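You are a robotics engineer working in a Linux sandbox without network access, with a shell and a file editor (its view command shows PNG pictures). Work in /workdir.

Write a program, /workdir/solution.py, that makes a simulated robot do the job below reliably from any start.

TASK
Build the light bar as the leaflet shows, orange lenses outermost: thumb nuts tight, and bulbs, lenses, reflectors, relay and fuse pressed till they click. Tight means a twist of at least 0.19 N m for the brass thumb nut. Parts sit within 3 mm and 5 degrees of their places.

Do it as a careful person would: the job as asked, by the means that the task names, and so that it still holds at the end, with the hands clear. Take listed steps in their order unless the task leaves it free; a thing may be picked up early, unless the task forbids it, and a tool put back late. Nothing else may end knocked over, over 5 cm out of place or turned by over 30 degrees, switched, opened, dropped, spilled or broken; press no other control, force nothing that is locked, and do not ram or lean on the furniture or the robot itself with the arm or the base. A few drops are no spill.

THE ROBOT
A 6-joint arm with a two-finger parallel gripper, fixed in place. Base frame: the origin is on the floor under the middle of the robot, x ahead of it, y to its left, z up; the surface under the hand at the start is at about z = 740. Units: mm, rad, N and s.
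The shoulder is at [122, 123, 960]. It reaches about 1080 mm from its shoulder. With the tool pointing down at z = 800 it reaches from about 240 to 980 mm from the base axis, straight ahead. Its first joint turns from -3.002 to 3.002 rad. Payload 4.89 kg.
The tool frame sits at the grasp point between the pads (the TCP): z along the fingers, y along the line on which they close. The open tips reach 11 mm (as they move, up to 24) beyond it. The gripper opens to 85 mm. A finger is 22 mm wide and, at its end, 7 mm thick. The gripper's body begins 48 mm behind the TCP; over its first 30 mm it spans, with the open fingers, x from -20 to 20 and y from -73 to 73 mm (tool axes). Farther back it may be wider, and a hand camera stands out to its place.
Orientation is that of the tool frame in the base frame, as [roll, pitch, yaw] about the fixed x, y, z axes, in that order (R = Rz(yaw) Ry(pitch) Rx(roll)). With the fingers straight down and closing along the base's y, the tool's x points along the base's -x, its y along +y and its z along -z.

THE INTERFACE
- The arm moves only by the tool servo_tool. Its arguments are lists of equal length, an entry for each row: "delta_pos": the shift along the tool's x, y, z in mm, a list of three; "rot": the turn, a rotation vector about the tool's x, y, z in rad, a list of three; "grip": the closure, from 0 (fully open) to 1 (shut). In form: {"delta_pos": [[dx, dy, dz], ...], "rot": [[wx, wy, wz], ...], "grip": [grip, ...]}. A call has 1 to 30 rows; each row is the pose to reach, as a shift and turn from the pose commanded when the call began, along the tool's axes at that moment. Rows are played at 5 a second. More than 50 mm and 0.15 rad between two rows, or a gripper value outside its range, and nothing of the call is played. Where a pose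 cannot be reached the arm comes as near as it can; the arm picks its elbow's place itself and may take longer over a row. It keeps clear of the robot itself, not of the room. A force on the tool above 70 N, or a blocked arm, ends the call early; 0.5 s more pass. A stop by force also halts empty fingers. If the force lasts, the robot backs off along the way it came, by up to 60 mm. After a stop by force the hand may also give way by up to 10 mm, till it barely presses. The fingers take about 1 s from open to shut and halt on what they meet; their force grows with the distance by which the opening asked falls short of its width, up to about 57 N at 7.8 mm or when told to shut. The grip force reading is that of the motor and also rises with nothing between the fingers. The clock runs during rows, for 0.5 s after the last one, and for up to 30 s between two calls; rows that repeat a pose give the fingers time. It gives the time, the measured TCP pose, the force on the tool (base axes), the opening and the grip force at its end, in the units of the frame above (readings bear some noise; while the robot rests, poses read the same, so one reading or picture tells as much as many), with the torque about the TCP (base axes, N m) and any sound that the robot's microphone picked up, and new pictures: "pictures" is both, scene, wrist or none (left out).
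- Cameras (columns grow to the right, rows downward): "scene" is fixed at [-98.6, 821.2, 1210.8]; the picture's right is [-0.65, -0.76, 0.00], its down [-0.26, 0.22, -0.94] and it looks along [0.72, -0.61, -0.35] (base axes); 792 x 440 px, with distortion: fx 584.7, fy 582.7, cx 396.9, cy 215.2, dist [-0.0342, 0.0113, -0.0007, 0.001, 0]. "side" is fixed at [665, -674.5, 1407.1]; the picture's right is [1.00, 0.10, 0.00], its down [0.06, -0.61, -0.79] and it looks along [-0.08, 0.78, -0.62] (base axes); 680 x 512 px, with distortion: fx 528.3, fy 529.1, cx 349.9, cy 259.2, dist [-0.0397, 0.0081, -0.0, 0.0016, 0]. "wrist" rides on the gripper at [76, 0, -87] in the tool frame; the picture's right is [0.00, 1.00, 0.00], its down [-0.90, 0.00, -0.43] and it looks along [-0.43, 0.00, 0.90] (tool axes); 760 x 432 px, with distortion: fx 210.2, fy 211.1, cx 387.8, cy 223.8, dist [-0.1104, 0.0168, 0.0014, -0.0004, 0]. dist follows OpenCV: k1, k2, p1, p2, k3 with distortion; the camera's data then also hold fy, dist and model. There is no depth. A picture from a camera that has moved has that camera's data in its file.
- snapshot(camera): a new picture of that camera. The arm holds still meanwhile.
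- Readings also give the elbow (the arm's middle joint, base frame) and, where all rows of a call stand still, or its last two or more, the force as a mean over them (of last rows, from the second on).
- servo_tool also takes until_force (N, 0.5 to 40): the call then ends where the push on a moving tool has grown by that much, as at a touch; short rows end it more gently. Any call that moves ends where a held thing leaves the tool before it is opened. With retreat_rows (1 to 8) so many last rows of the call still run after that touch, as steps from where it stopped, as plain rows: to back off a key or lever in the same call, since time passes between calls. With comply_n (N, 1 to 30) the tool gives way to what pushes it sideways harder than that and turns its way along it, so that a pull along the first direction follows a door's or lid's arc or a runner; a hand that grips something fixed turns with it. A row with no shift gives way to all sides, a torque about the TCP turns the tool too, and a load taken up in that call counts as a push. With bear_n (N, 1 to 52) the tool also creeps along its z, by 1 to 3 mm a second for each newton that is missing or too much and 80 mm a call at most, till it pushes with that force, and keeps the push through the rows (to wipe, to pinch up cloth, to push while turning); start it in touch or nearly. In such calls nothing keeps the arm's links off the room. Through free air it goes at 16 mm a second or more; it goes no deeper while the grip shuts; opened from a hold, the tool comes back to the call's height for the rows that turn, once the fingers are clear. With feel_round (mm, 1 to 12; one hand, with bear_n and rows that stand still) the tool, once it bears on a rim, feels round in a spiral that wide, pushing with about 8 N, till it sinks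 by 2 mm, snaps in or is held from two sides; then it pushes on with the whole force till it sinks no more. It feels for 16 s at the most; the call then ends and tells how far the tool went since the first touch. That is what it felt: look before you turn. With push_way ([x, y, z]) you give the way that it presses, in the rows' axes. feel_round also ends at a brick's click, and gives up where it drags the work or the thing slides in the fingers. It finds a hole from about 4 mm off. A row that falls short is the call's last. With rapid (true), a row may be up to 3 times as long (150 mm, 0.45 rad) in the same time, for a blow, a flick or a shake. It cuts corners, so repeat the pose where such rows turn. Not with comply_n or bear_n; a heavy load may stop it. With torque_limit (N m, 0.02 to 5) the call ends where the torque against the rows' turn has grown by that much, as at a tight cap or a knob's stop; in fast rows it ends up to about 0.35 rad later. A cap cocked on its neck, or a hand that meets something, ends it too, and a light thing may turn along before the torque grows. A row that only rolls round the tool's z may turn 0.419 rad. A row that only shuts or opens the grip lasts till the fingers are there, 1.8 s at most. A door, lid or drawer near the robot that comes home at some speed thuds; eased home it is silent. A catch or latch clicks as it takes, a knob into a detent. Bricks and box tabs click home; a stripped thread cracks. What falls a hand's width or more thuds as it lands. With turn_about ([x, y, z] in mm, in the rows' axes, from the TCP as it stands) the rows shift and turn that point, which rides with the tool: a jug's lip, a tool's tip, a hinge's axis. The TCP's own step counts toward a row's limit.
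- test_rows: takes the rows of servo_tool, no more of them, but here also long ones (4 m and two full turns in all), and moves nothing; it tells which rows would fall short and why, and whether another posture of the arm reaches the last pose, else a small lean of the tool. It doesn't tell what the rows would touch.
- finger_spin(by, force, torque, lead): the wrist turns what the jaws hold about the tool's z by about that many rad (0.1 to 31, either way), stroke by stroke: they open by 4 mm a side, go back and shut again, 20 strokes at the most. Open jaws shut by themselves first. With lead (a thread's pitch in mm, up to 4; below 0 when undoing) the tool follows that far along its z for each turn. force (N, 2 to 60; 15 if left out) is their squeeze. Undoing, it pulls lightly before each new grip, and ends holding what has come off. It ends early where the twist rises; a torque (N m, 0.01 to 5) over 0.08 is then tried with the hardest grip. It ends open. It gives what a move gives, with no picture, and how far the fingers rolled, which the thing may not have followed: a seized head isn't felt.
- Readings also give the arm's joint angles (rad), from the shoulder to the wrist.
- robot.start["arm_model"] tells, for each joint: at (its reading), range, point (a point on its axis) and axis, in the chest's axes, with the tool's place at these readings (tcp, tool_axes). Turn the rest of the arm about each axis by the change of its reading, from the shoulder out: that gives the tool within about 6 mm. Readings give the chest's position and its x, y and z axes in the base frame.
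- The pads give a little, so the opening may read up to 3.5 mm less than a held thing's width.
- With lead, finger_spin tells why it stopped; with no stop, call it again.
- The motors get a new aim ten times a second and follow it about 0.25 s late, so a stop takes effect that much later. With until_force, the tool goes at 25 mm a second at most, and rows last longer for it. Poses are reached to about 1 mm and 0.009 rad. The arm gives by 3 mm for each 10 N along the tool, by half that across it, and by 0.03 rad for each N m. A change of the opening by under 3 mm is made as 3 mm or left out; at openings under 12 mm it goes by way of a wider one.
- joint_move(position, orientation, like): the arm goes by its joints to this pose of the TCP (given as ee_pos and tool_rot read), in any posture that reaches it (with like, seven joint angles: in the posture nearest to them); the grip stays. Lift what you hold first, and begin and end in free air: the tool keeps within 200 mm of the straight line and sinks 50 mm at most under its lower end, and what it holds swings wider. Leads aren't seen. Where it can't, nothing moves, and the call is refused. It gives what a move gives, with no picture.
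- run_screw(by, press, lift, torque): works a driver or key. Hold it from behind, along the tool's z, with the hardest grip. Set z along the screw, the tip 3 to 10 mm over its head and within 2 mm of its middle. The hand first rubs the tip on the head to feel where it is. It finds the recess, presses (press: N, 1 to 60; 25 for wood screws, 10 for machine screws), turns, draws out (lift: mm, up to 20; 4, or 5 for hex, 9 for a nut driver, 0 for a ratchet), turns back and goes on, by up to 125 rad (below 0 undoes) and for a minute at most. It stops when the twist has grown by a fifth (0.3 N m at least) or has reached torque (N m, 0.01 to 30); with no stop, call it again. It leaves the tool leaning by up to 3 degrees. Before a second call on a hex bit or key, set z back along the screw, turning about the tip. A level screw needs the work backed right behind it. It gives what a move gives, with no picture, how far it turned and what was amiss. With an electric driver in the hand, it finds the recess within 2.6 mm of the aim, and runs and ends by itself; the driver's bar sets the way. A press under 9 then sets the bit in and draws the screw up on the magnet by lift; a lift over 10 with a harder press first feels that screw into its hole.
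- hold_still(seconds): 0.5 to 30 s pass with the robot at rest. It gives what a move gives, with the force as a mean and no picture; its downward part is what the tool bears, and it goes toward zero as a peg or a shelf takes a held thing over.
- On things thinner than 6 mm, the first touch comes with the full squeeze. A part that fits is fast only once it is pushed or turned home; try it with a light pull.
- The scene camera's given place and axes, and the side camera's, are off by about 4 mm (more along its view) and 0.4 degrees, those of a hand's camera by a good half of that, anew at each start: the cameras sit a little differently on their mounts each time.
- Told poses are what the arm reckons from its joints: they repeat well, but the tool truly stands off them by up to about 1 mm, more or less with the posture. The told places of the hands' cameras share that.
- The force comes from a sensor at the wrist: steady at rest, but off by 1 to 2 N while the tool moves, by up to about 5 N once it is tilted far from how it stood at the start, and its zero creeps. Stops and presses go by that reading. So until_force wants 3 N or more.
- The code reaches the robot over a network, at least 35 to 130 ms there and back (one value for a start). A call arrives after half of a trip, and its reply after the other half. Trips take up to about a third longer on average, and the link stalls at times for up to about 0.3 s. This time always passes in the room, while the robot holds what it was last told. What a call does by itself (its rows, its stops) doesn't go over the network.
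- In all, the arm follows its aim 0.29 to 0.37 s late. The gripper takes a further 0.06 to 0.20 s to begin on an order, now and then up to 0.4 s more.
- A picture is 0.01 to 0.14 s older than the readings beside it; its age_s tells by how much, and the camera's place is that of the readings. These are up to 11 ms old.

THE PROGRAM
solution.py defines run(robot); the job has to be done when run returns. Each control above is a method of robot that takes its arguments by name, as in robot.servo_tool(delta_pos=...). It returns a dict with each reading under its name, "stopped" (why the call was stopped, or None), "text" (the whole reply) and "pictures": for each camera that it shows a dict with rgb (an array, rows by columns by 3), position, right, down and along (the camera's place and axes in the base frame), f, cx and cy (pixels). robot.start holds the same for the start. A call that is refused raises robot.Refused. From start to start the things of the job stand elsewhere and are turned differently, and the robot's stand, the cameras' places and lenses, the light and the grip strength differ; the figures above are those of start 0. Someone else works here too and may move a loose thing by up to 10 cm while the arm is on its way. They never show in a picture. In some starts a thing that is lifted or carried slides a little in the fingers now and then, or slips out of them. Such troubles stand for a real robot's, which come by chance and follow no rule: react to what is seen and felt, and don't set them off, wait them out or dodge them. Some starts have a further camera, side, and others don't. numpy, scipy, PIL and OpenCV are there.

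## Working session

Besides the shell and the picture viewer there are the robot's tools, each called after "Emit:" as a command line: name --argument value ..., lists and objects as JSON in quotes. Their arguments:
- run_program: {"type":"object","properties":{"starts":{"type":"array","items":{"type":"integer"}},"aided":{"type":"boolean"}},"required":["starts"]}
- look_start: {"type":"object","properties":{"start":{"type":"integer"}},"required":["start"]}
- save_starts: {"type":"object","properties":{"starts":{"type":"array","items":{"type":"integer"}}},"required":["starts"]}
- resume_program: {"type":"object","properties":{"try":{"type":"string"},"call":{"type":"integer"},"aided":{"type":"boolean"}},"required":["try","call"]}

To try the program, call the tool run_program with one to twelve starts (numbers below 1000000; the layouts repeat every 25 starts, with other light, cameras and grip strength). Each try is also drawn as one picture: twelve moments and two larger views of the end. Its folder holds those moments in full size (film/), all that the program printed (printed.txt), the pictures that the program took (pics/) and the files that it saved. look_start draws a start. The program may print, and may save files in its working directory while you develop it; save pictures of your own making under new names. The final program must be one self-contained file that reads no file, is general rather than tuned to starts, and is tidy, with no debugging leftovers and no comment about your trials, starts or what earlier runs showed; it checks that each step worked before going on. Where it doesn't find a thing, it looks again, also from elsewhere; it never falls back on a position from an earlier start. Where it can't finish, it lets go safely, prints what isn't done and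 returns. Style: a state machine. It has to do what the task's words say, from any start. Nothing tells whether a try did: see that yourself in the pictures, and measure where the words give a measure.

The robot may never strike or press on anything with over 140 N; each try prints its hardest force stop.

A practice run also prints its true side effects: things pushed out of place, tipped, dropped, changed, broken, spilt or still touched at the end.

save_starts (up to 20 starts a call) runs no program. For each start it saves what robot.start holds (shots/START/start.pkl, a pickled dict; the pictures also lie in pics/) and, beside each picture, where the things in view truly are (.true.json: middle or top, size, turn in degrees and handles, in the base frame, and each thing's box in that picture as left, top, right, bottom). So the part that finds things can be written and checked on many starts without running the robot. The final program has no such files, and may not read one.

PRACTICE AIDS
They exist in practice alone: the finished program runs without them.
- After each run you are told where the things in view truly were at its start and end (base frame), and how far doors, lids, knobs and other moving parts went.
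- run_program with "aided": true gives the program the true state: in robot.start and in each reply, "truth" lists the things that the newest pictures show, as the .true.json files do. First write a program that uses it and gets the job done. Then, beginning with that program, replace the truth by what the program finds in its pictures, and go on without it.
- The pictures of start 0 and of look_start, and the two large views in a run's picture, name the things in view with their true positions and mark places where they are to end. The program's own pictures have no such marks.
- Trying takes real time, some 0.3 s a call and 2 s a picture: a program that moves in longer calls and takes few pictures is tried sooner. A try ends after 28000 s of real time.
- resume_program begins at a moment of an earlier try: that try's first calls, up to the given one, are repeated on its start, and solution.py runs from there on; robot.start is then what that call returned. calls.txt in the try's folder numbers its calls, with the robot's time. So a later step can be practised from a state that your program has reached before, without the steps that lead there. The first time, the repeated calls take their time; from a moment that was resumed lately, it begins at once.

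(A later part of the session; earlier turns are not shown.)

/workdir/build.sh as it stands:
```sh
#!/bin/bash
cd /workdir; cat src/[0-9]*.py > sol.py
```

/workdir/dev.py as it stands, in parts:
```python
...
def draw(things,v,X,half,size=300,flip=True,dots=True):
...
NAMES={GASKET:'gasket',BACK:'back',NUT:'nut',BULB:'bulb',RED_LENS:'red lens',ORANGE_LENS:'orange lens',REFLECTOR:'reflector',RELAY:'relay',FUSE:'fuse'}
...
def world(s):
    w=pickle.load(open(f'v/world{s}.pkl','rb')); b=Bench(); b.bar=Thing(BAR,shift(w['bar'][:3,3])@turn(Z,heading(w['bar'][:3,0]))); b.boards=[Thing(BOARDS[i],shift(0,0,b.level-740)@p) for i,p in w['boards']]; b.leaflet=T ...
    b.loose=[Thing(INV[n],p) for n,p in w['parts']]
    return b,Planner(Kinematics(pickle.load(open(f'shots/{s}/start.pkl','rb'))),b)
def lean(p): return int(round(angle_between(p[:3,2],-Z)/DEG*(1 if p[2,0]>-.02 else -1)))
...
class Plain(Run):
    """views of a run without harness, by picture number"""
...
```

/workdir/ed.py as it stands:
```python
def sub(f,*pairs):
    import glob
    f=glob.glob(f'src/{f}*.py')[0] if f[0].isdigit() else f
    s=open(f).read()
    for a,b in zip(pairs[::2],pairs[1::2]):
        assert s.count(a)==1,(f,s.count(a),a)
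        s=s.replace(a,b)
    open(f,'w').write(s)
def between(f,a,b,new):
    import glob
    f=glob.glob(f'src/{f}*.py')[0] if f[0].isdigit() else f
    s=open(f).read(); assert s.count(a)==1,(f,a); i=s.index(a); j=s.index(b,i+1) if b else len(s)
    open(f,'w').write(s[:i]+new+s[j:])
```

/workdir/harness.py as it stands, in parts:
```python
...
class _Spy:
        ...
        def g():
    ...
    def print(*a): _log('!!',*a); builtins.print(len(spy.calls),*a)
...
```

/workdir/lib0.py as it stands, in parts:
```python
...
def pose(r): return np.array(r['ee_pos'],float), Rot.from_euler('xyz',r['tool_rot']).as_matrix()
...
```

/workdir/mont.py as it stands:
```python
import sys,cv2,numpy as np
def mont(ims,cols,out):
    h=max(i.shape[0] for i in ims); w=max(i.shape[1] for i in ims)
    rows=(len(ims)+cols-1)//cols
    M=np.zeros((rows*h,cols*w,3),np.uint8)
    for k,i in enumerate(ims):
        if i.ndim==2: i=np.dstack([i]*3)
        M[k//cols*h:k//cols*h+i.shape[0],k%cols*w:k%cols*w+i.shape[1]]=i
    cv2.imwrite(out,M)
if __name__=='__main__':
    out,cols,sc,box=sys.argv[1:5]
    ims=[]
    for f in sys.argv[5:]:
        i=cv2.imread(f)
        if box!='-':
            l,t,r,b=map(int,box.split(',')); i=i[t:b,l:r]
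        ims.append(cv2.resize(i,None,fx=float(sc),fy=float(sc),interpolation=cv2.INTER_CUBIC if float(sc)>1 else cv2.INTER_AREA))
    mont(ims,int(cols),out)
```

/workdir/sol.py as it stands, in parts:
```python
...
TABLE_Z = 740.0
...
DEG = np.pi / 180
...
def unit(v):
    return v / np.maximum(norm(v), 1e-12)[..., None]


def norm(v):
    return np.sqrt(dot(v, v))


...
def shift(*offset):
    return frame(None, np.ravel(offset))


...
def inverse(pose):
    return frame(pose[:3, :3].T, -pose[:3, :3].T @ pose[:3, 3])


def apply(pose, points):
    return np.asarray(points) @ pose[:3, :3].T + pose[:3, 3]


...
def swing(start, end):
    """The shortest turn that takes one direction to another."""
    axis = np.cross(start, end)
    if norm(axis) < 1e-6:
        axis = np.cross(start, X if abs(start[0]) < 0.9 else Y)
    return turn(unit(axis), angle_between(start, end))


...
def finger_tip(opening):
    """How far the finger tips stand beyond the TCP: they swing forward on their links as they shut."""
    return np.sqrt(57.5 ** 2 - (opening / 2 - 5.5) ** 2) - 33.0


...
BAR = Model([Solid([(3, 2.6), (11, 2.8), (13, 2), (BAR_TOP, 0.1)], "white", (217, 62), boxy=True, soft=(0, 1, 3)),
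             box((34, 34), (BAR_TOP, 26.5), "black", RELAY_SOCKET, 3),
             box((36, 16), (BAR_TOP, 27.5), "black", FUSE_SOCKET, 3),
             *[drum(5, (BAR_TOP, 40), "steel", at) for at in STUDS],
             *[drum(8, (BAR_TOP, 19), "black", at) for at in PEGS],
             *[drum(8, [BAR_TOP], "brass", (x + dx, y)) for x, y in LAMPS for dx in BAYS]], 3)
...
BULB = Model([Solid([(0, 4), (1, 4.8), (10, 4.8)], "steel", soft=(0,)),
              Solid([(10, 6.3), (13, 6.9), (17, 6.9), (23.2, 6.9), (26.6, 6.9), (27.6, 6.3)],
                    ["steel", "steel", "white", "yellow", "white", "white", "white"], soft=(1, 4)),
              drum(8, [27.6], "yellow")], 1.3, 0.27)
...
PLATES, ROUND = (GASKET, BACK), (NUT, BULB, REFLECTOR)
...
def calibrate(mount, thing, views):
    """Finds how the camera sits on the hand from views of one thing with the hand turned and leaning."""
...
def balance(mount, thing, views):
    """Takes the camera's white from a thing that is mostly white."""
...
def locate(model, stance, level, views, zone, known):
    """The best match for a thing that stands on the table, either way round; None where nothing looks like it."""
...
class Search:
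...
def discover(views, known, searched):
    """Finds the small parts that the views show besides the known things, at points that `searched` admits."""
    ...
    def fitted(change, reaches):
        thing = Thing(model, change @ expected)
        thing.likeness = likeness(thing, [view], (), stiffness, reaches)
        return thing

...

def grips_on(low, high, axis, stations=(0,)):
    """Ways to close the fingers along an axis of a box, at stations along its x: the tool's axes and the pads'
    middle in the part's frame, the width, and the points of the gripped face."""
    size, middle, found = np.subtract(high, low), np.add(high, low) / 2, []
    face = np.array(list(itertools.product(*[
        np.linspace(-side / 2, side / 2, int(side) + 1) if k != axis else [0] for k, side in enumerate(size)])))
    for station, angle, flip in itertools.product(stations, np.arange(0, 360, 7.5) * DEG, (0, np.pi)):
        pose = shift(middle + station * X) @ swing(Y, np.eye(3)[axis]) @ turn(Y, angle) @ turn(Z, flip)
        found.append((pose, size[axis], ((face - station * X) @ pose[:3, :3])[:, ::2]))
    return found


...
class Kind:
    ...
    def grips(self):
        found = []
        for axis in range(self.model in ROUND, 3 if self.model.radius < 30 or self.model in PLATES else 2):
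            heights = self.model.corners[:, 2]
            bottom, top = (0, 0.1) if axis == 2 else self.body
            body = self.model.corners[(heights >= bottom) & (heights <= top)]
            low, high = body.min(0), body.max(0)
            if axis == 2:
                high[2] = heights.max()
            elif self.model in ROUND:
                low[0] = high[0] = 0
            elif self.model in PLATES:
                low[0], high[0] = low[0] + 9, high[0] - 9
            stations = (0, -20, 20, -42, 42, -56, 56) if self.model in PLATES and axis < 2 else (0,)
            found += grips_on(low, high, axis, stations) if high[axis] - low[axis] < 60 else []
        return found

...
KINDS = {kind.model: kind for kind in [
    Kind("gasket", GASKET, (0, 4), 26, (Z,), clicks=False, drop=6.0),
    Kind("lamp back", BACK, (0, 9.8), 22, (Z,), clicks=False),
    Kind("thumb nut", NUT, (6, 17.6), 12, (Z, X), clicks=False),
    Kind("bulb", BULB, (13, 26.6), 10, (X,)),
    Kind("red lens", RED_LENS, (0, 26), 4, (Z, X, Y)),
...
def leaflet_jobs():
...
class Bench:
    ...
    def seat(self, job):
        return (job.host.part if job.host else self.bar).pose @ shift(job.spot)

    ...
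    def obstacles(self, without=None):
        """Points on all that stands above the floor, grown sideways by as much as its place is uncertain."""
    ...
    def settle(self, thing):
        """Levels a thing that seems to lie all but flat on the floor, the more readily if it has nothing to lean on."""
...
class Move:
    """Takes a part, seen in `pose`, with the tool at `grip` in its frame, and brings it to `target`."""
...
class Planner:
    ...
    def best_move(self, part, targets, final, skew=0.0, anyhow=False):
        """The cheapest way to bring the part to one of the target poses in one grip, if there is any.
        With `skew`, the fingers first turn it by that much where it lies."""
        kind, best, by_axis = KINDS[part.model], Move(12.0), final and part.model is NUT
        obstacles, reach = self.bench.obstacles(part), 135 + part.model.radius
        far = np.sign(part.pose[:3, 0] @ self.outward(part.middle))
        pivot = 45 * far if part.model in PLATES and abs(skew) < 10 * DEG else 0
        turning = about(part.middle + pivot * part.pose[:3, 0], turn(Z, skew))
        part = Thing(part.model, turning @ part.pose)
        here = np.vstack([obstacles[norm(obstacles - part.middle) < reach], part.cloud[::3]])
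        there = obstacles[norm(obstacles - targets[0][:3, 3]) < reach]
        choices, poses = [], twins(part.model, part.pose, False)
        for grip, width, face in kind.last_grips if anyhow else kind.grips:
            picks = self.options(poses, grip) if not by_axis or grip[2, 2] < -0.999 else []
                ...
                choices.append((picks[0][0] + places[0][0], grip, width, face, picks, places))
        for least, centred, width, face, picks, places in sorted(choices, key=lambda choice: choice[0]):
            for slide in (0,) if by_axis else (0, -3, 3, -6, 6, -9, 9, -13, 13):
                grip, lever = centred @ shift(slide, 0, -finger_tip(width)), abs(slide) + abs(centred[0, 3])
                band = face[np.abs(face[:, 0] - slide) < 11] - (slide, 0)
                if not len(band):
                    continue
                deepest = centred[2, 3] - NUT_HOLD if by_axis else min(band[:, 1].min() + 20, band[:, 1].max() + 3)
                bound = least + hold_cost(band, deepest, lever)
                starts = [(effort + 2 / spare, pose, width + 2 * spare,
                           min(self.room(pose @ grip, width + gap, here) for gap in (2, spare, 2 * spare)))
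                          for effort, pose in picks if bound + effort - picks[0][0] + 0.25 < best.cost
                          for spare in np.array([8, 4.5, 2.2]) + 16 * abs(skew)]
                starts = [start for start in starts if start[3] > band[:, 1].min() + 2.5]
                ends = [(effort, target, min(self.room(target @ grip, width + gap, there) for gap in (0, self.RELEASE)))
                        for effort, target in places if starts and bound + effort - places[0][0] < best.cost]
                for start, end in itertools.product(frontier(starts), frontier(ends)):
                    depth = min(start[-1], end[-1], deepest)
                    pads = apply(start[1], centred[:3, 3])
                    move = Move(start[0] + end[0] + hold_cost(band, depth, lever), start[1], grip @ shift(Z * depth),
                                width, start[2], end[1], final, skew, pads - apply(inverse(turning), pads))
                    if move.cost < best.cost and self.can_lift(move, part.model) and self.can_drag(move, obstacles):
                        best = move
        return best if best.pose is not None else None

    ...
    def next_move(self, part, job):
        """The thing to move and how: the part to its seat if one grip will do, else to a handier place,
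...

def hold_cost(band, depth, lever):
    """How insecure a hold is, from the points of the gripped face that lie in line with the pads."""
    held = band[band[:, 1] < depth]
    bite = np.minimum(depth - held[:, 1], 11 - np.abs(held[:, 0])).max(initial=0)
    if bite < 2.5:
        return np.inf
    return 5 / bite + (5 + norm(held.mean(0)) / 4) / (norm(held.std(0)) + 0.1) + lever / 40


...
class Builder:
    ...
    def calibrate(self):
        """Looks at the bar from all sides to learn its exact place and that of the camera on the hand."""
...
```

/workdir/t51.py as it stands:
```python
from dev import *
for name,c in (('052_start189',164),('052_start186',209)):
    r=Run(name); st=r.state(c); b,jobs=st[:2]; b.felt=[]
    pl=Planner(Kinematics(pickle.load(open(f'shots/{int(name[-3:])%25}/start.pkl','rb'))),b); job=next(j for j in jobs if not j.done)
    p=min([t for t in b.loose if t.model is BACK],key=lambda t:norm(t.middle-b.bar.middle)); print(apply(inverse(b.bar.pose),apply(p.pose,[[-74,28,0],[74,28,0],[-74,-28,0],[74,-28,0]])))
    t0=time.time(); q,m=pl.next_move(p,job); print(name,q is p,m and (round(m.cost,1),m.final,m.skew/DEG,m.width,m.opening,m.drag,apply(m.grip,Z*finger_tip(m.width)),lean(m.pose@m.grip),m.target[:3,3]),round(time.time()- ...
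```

View /workdir/v/o.png

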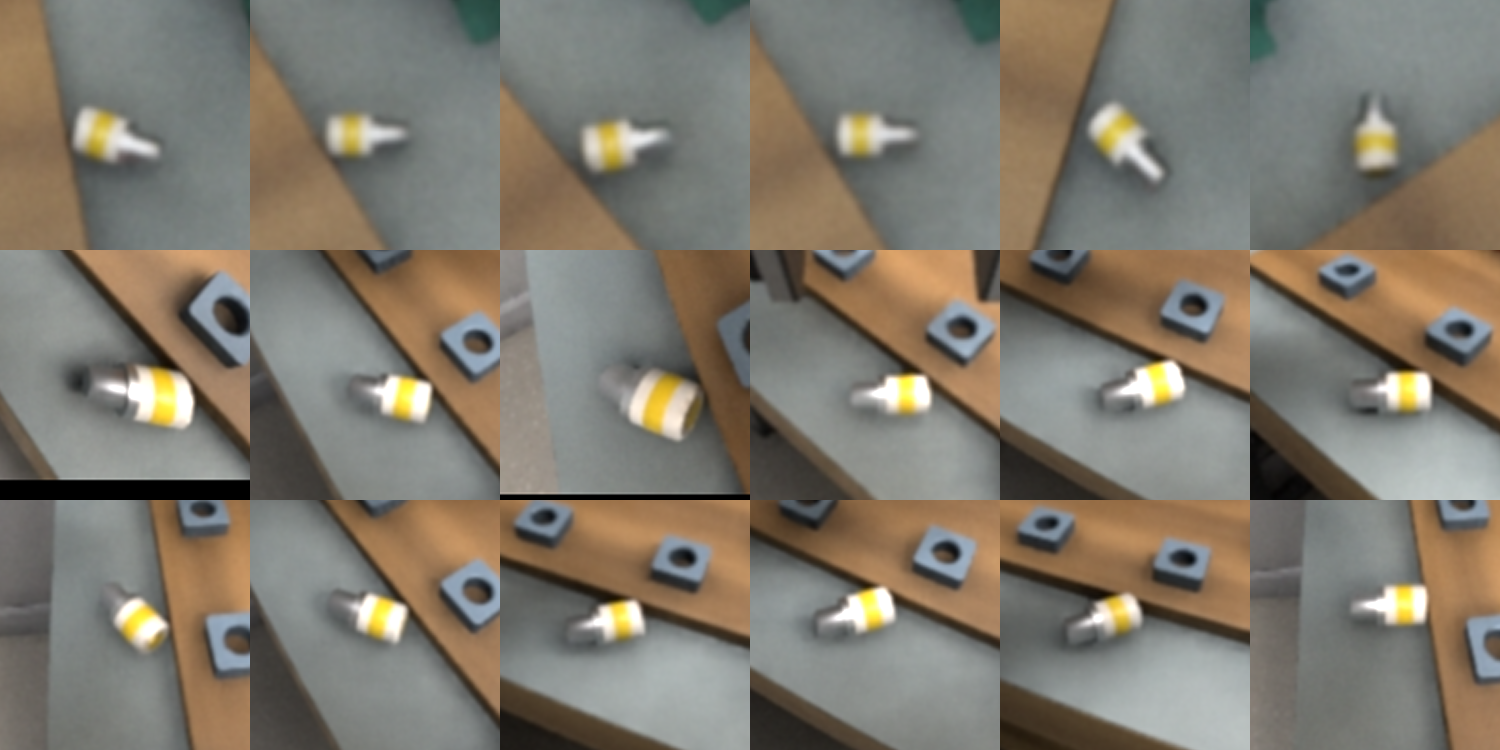

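```bash
cd /workdir && cat > t55.py <<'E'
from dev import *
def prepare(name):
    r=Plain(name); ks=[k for k in sorted(r.files) if k>0]; V=[r[k] for k in ks[:4]]
    bar=locate(BAR,shift(Z*TABLE_Z),TABLE_Z+13,V,V[0].tool[:3,3]+np.outer((-400,400),X+Y),[]); calibrate(r.mount,bar,V)
    V=[r[k] for k in ks[4:11]]; calibrate(r.mount,bar,V); balance(r.mount,bar,V); return r,bar
if __name__=='__main__':
  ims=[]
  for name,sets,c in (('047_start190',[(446,447,448),(454,455,456),(463,464,465)],[716,-207,747]),('047_start197',[(464,465,466),(471,472,473),(482,483,484),(491,492,493),(500,502,503)],[464,606,747])):
    r,bar=prepare(name); print(name,bar.pose[:3,3])
    for ks in sets:
        V=[r[k] for k in ks]; f=discover(V,[],lambda p:norm(p-c)<50)
        for t in f: print('  ',ks,NAMES[t.model],t.middle,t.pose[:3,2],round(t.likeness,2))
        ims+=[draw(f,v,c,35,200) for v in V]
  mont(ims,6,'v/o.png')
E
OMP_NUM_THREADS=1 python t55.py
```

```text
047_start190 [658.14 264.2  740.86]
   (446, 447, 448) bulb [ 717.02 -205.43  748.91] [ 0.59  0.81 -0.07] 1.28
   (454, 455, 456) bulb [ 715.35 -207.14  747.14] [0.63 0.78 0.02] 1.08
   (463, 464, 465) bulb [ 713.2  -209.22  750.19] [ 0.63  0.76 -0.15] 0.97
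047_start197 [649.28 276.88 740.91]
   (464, 465, 466) bulb [466.52 600.85 747.59] [ 0.67 -0.75  0.02] 1.51
   (471, 472, 473) bulb [466.32 600.87 747.75] [ 0.66 -0.75  0.01] 1.6
   (482, 483, 484) bulb [467.01 615.52 747.58] [ 0.57 -0.82  0.  ] 1.43
   (491, 492, 493) bulb [468.25 616.73 748.01] [ 0.69 -0.72  0.01] 1.46
   (500, 502, 503) bulb [469.51 617.67 747.5 ] [ 1.   -0.05 -0.  ] 1.52
```

View /workdir/v/o.png

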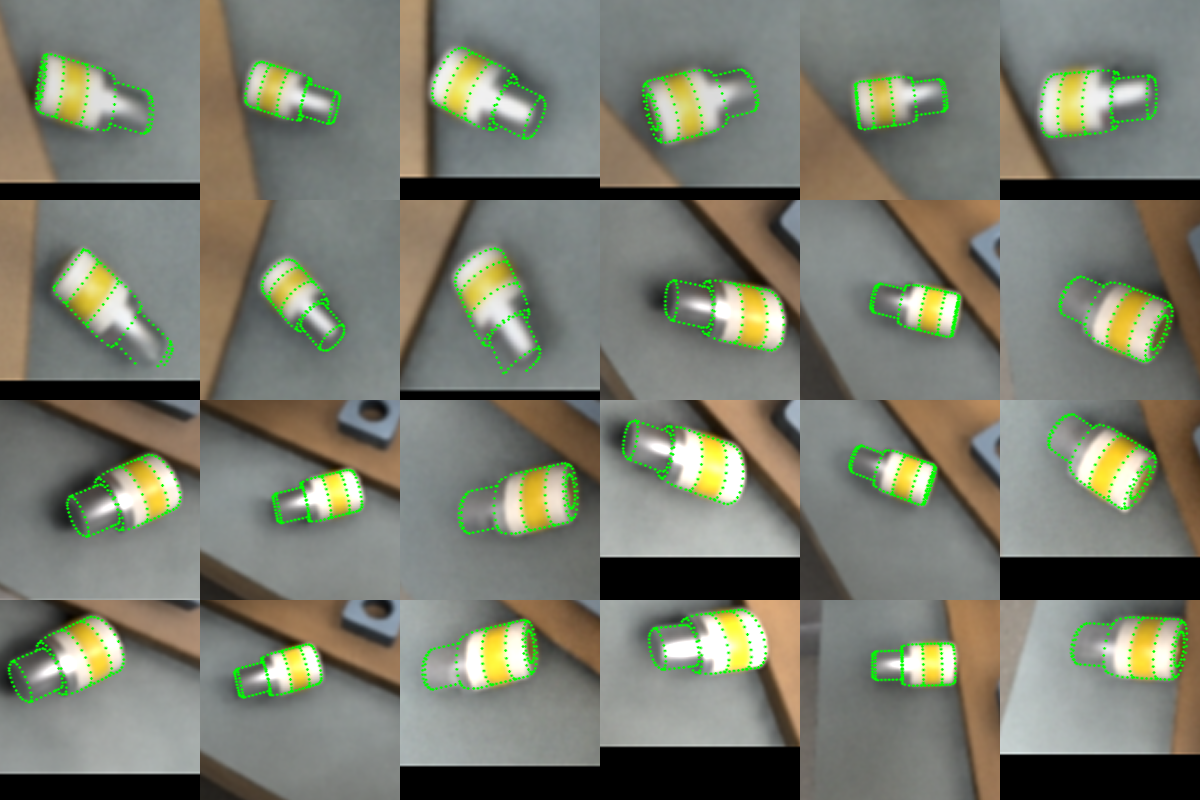

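```bash
cd /workdir && cat > t56.py <<'E'
from dev import *
def case(s,mid,ax):
    b,pl=world(s); jobs=leaflet_jobs()
    for j in jobs[:8]:
        p=min([t for t in b.loose if t.model is j.kind.model],key=lambda t:norm(t.middle-b.seat(j)[:3,3])); p.pose=b.seat(j); j.part=p; b.loose.remove(p); b.fitted.append(p)
    p=min([t for t in b.loose if t.model is BULB],key=lambda t:norm(t.middle-mid)); print(s,'world',p.middle,p.pose[:3,2],b.level)
    p.pose=shift(mid)@swing(Z,unit(np.array(ax)))@shift(-BULB.middle); b.settle(p)
    q,m=pl.next_move(p,jobs[11])
    if not m: print('   none'); return
    tool=m.pose@m.grip; pts=apply(inverse(m.grip),BULB.cloud); tip=finger_tip(m.width)
    ends=[pts[(np.abs(pts[:,0])<11)&(sg*pts[:,1]>m.width/2-1.0)] for sg in (1,-1)]
    print('  ',q is p,f'c{m.cost:.1f} w{m.width:.1f} open{m.opening:.0f} skew{m.skew/DEG:.0f} lean{lean(tool)} tipz{apply(tool,Z*tip)[2]-b.level:.1f} bites',[round(float(np.minimum(tip-e[:,2],11-np.abs(e[:,0])).max(initial=-9)),1) for e in ends])
case(15,[717.02,-205.43,748.9-.9],[.59,.81,-.07]); case(15,[715.35,-207.14,747.1-.9],[.63,.78,0.02])
for mid,ax in (([466.52,600.85,747],[.67,-.75,0]),([467,615.5,747],[.57,-.82,0]),([468.25,616.7,747],[.69,-.72,0]),([469.5,617.7,747],[1,-.05,0])): case(22,mid,ax)
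E
OMP_NUM_THREADS=1 python t56.py
```

```text
15 world [ 718.54 -205.99  746.67] [0.53 0.85 0.02] 740.0452347672435
   True c4.7 w27.6 open44 skew0 lean0 tipz9.3 bites [4.3, 2.1]
15 world [ 718.54 -205.99  746.67] [0.53 0.85 0.02] 740.0452347672435
   True c4.8 w27.6 open44 skew0 lean7 tipz9.2 bites [4.2, 2.0]
22 world [464.79 601.02 747.11] [ 0.69 -0.72  0.02] 740.307928519127
   True c5.4 w27.6 open44 skew0 lean0 tipz9.3 bites [1.8, 4.1]
22 world [464.79 601.02 747.11] [ 0.69 -0.72  0.02] 740.307928519127
   True c5.0 w27.6 open44 skew0 lean-15 tipz8.4 bites [2.0, 4.2]
22 world [464.79 601.02 747.11] [ 0.69 -0.72  0.02] 740.307928519127
   True c5.8 w27.6 open32 skew0 lean0 tipz9.3 bites [1.8, 4.1]
22 world [464.79 601.02 747.11] [ 0.69 -0.72  0.02] 740.307928519127
   True c5.4 w27.6 open44 skew0 lean0 tipz9.3 bites [1.8, 4.1]
```

```bash
cd /workdir && cat > e9.py <<'E'
from ed import *
sub('55','''def grips_on(low, high, axis, stations=(0,)):
    """Ways to close the fingers along an axis of a box, at stations along its x: the tool's axes and the pads'
    middle in the part's frame, the width, and the points of the gripped face."""''','''def grips_on(low, high, axis, stations=(0,), disc=False):
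    """Ways to close the fingers along an axis of a box, or of the disc within it, at stations along its x: the
    tool's axes and the pads' middle in the part's frame, the width, and the points of the gripped face."""''',
'''    for station, angle, flip in itertools.product(stations''','''    if disc:
        face = face[norm(face) < size[0] / 2 + 0.1]
    for station, angle, flip in itertools.product(stations''',
'''            found += grips_on(low, high, axis, stations) if high[axis] - low[axis] < 60 else []
''','''            if high[axis] - low[axis] < 60:
                found += grips_on(low, high, axis, stations, self.model in ROUND and axis == 2)
''')
E
python e9.py && ./build.sh && OMP_NUM_THREADS=1 python t56.py
```

```text
15 world [ 718.54 -205.99  746.67] [0.53 0.85 0.02] 740.0452347672435
   True c6.6 w13.8 open18 skew0 lean37 tipz9.0 bites [4.7, 4.7]
15 world [ 718.54 -205.99  746.67] [0.53 0.85 0.02] 740.0452347672435
   True c5.9 w13.8 open18 skew0 lean30 tipz6.8 bites [6.5, 6.5]
22 world [464.79 601.02 747.11] [ 0.69 -0.72  0.02] 740.307928519127
   True c5.4 w27.6 open39 skew-12 lean-38 tipz7.6 bites [3.5, 5.7]
22 world [464.79 601.02 747.11] [ 0.69 -0.72  0.02] 740.307928519127
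   True c6.4 w27.6 open35 skew-5 lean-45 tipz10.0 bites [2.9, 5.1]
22 world [464.79 601.02 747.11] [ 0.69 -0.72  0.02] 740.307928519127
   True c4.6 w27.6 open49 skew-22 lean-45 tipz8.8 bites [4.5, 6.7]
22 world [464.79 601.02 747.11] [ 0.69 -0.72  0.02] 740.307928519127
   True c6.1 w13.8 open30 skew0 lean37 tipz8.9 bites [4.7, 4.7]
```

```bash
cd /workdir && cat > t57.py <<'E'
import dev
from dev import *
orig=Planner.best_move
def bm(self,part,targets,final,skew=0.0,anyhow=False):
    k=KINDS[part.model]; allg=k.grips
    if skew and part.model in ROUND: k.grips=[g for g in allg if abs(g[0][2,1])<0.5]
    try: return orig(self,part,targets,final,skew,anyhow)
    finally: k.grips=allg
Planner.best_move=bm
exec(open('t56.py').read())
E
OMP_NUM_THREADS=1 python t57.py; OMP_NUM_THREADS=1 timeout 500 python t7.py 0 1 2 3 4 5 6 7 8 9 10 11 12 > v/a.txt & OMP_NUM_THREADS=1 timeout 500 python t7.py 13 14 15 16 17 18 19 20 21 22 23 24 > v/b.txt; wait; cat v/a.txt v/b.txt | grep -n "FAIL\|NOFINAL\|\*\|s-\|[0-9])s" | cut -c1-420
```

```text
15 world [ 718.54 -205.99  746.67] [0.53 0.85 0.02] 740.0452347672435
   True c6.6 w13.8 open18 skew0 lean37 tipz9.0 bites [4.7, 4.7]
15 world [ 718.54 -205.99  746.67] [0.53 0.85 0.02] 740.0452347672435
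   True c5.9 w13.8 open18 skew0 lean30 tipz6.8 bites [6.5, 6.5]
22 world [464.79 601.02 747.11] [ 0.69 -0.72  0.02] 740.307928519127
   none
22 world [464.79 601.02 747.11] [ 0.69 -0.72  0.02] 740.307928519127
   none
22 world [464.79 601.02 747.11] [ 0.69 -0.72  0.02] 740.307928519127
   none
22 world [464.79 601.02 747.11] [ 0.69 -0.72  0.02] 740.307928519127
   True c6.1 w13.8 open30 skew0 lean37 tipz8.9 bites [4.7, 4.7]
Still running in the background as job /tmp/bash_jobs.1000/1c31784c1e10 (pid 6548).
```

```bash
cd /workdir && tail -n +13 /tmp/bash_jobs.1000/1c31784c1e10/stdout; wc -l v/a.txt v/b.txt; cut -c1-330 v/a.txt | head -5
```

```text
2:1 gas 8.4(53,52,21)s-9[-13.65   0.1    0.  ]; nut A6.2(51,-37,16) A4.2(-45,45,16); nut A4.5(-47,45,16); bul 7.0(-47,52,4); bul A2.8(0,0,16) 7.6(-38,52,16); bul A2.8(10,0,16) 7.6(-38,52,16); bul 7.4(34,-52,4) 31s
5:4 gas 7.5(53,52,16)s-12[-11.7    0.28   0.  ]; bul 7.8(38,-52,16); bul A3.7(6,7,4) 7.6(-38,52,16); bul 7.4(37,-52,4); bul A2.8(1,0,16) 7.5(-38,52,16) 19s
10:9 gas 6.0(-46,-45,19)s-5[-8.81  0.31  0.  ]; bul A4.3(-23,7,16) 7.6(-38,52,16); bul 6.8(-50,37,16); bul 6.7(37,-52,16); bul A2.7(0,0,16) 7.5(-38,52,16); rel A3.3(-46,45,16) 22s
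11:10 gas 6.1(46,45,19)s-5[-8.8   0.36  0.  ]; nut A3.0(-17,-15,16); bul 7.6(59,-30,16); none; fus 9.1(-47,45,4) 11s
24:22 nut A3.6(-23,-30,16); bul 6.0(26,-60,16); bul A2.8(2,0,16) 7.5(-38,52,16); bul A6.5(-45,0,7)s-5[-0. -0.  0.] 7.5(-38,52,16); bul A5.6(53,7,23)s-12[0. 0. 0.] 7.5(-38,52,16); fus A3.0(0,0,16) 6.5(-45,45,16) 72s
  14 v/a.txt
  13 v/b.txt
  27 total
0 bul A2.8(-15,0,16) 7.5(-38,52,16); bul A4.3(-30,0,16) 7.5(-38,52,16); bul A3.0(1,-8,16) 7.5(-38,52,16); fus 6.2(49,-52,9) 20s
1 gas 8.4(53,52,21)s-9[-13.65   0.1    0.  ]; nut A6.2(51,-37,16) A4.2(-45,45,16); nut A4.5(-47,45,16); bul 7.0(-47,52,4); bul A2.8(0,0,16) 7.6(-38,52,16); bul A2.8(10,0,16) 7.6(-38,52,16); bul 7.4(34,-52,4) 31s
2 nut A6.1(52,-38,16) A4.2(-45,45,16); bul A3.2(5,15,16) 7.5(-38,52,16); bul 6.0(-25,60,16); bul A2.7(2,7,16) 7.5(-38,52,16); bul A3.1(1,0,16) 7.5(-38,52,16); fus 7.6(47,-45,4) 32s
3 nut A4.5(48,-45,16); bul 6.6(-37,52,16); bul 6.0(-35,52,16); bul 8.2(35,-52,4) 12s
4 gas 7.5(53,52,16)s-12[-11.7    0.28   0.  ]; bul 7.8(38,-52,16); bul A3.7(6,7,4) 7.6(-38,52,16); bul 7.4(37,-52,4); bul A2.8(1,0,16) 7.5(-38,52,16) 19s
```

```bash
cd /workdir && cat > e9.py <<'E'
from ed import *
sub('65','''        With `skew`, the fingers first turn it by that much where it lies."""
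''','''        With `skew`, the fingers first turn it by that much where it lies; `anyhow` admits doubtful grips too."""
''',
'''        obstacles, reach = self.bench.obstacles(part), 135 + part.model.radius
''','''        obstacles, reach, bite = self.bench.obstacles(part), 135 + part.model.radius, 1.2 if anyhow else 2.5
''',
'least + hold_cost(band, deepest, lever)','least + hold_cost(band, deepest, lever, bite)',
'band[:, 1].min() + 2.5]','band[:, 1].min() + bite]',
'''                    move = Move(start[0] + end[0] + hold_cost(band, depth, lever), start[1], grip @ shift(Z * depth),
                                width, start[2], end[1], final, skew, pads - apply(inverse(turning), pads))
''','''                    move = Move(start[0] + end[0] + hold_cost(band, depth, lever, bite), start[1],
                                grip @ shift(Z * depth), width, start[2], end[1], final, skew,
                                pads - apply(inverse(turning), pads))
''',
'def hold_cost(band, depth, lever):','def hold_cost(band, depth, lever, least_bite):','if bite < 2.5:','if bite < least_bite:')
E
python e9.py && ./build.sh && python lint.py && OMP_NUM_THREADS=1 python t57.py && OMP_NUM_THREADS=1 python t51.py | grep 052 && cp sol.py solution.py && cp sol.py v/sol_054.py && cp -r src v/src_054 && grep -n "open(\|pickle\|truth" solution.py
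```

```text
unknown attrs set()
unused [] [] long lines 0
15 world [ 718.54 -205.99  746.67] [0.53 0.85 0.02] 740.0452347672435
   True c6.6 w13.8 open18 skew0 lean37 tipz9.0 bites [4.7, 4.7]
15 world [ 718.54 -205.99  746.67] [0.53 0.85 0.02] 740.0452347672435
   True c5.9 w13.8 open18 skew0 lean30 tipz6.8 bites [6.5, 6.5]
22 world [464.79 601.02 747.11] [ 0.69 -0.72  0.02] 740.307928519127
   True c7.3 w13.8 open18 skew0 lean17 tipz6.9 bites [4.2, 4.2]
22 world [464.79 601.02 747.11] [ 0.69 -0.72  0.02] 740.307928519127
   True c7.0 w27.6 open37 skew0 lean-8 tipz9.2 bites [2.0, 4.2]
22 world [464.79 601.02 747.11] [ 0.69 -0.72  0.02] 740.307928519127
   True c8.4 w27.6 open32 skew0 lean0 tipz9.3 bites [1.8, 4.0]
22 world [464.79 601.02 747.11] [ 0.69 -0.72  0.02] 740.307928519127
   True c6.1 w13.8 open30 skew0 lean37 tipz8.9 bites [4.7, 4.7]
052_start189 True (np.float64(3.8), False, 0.0, np.float64(37.599999999999994), np.float64(46.599999999999994), array([0., 0., 0.]), array([26.  , -0.17, 10.87]), -8, array([624.41, 140.58, 739.23])) 59
052_start186 True (np.float64(3.9), False, 0.0, np.float64(37.599999999999994), np.float64(46.599999999999994), array([0., 0., 0.]), array([26.  , -0.17, 10.87]), -8, array([571.07, 278.5 , 739.71])) 41
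```

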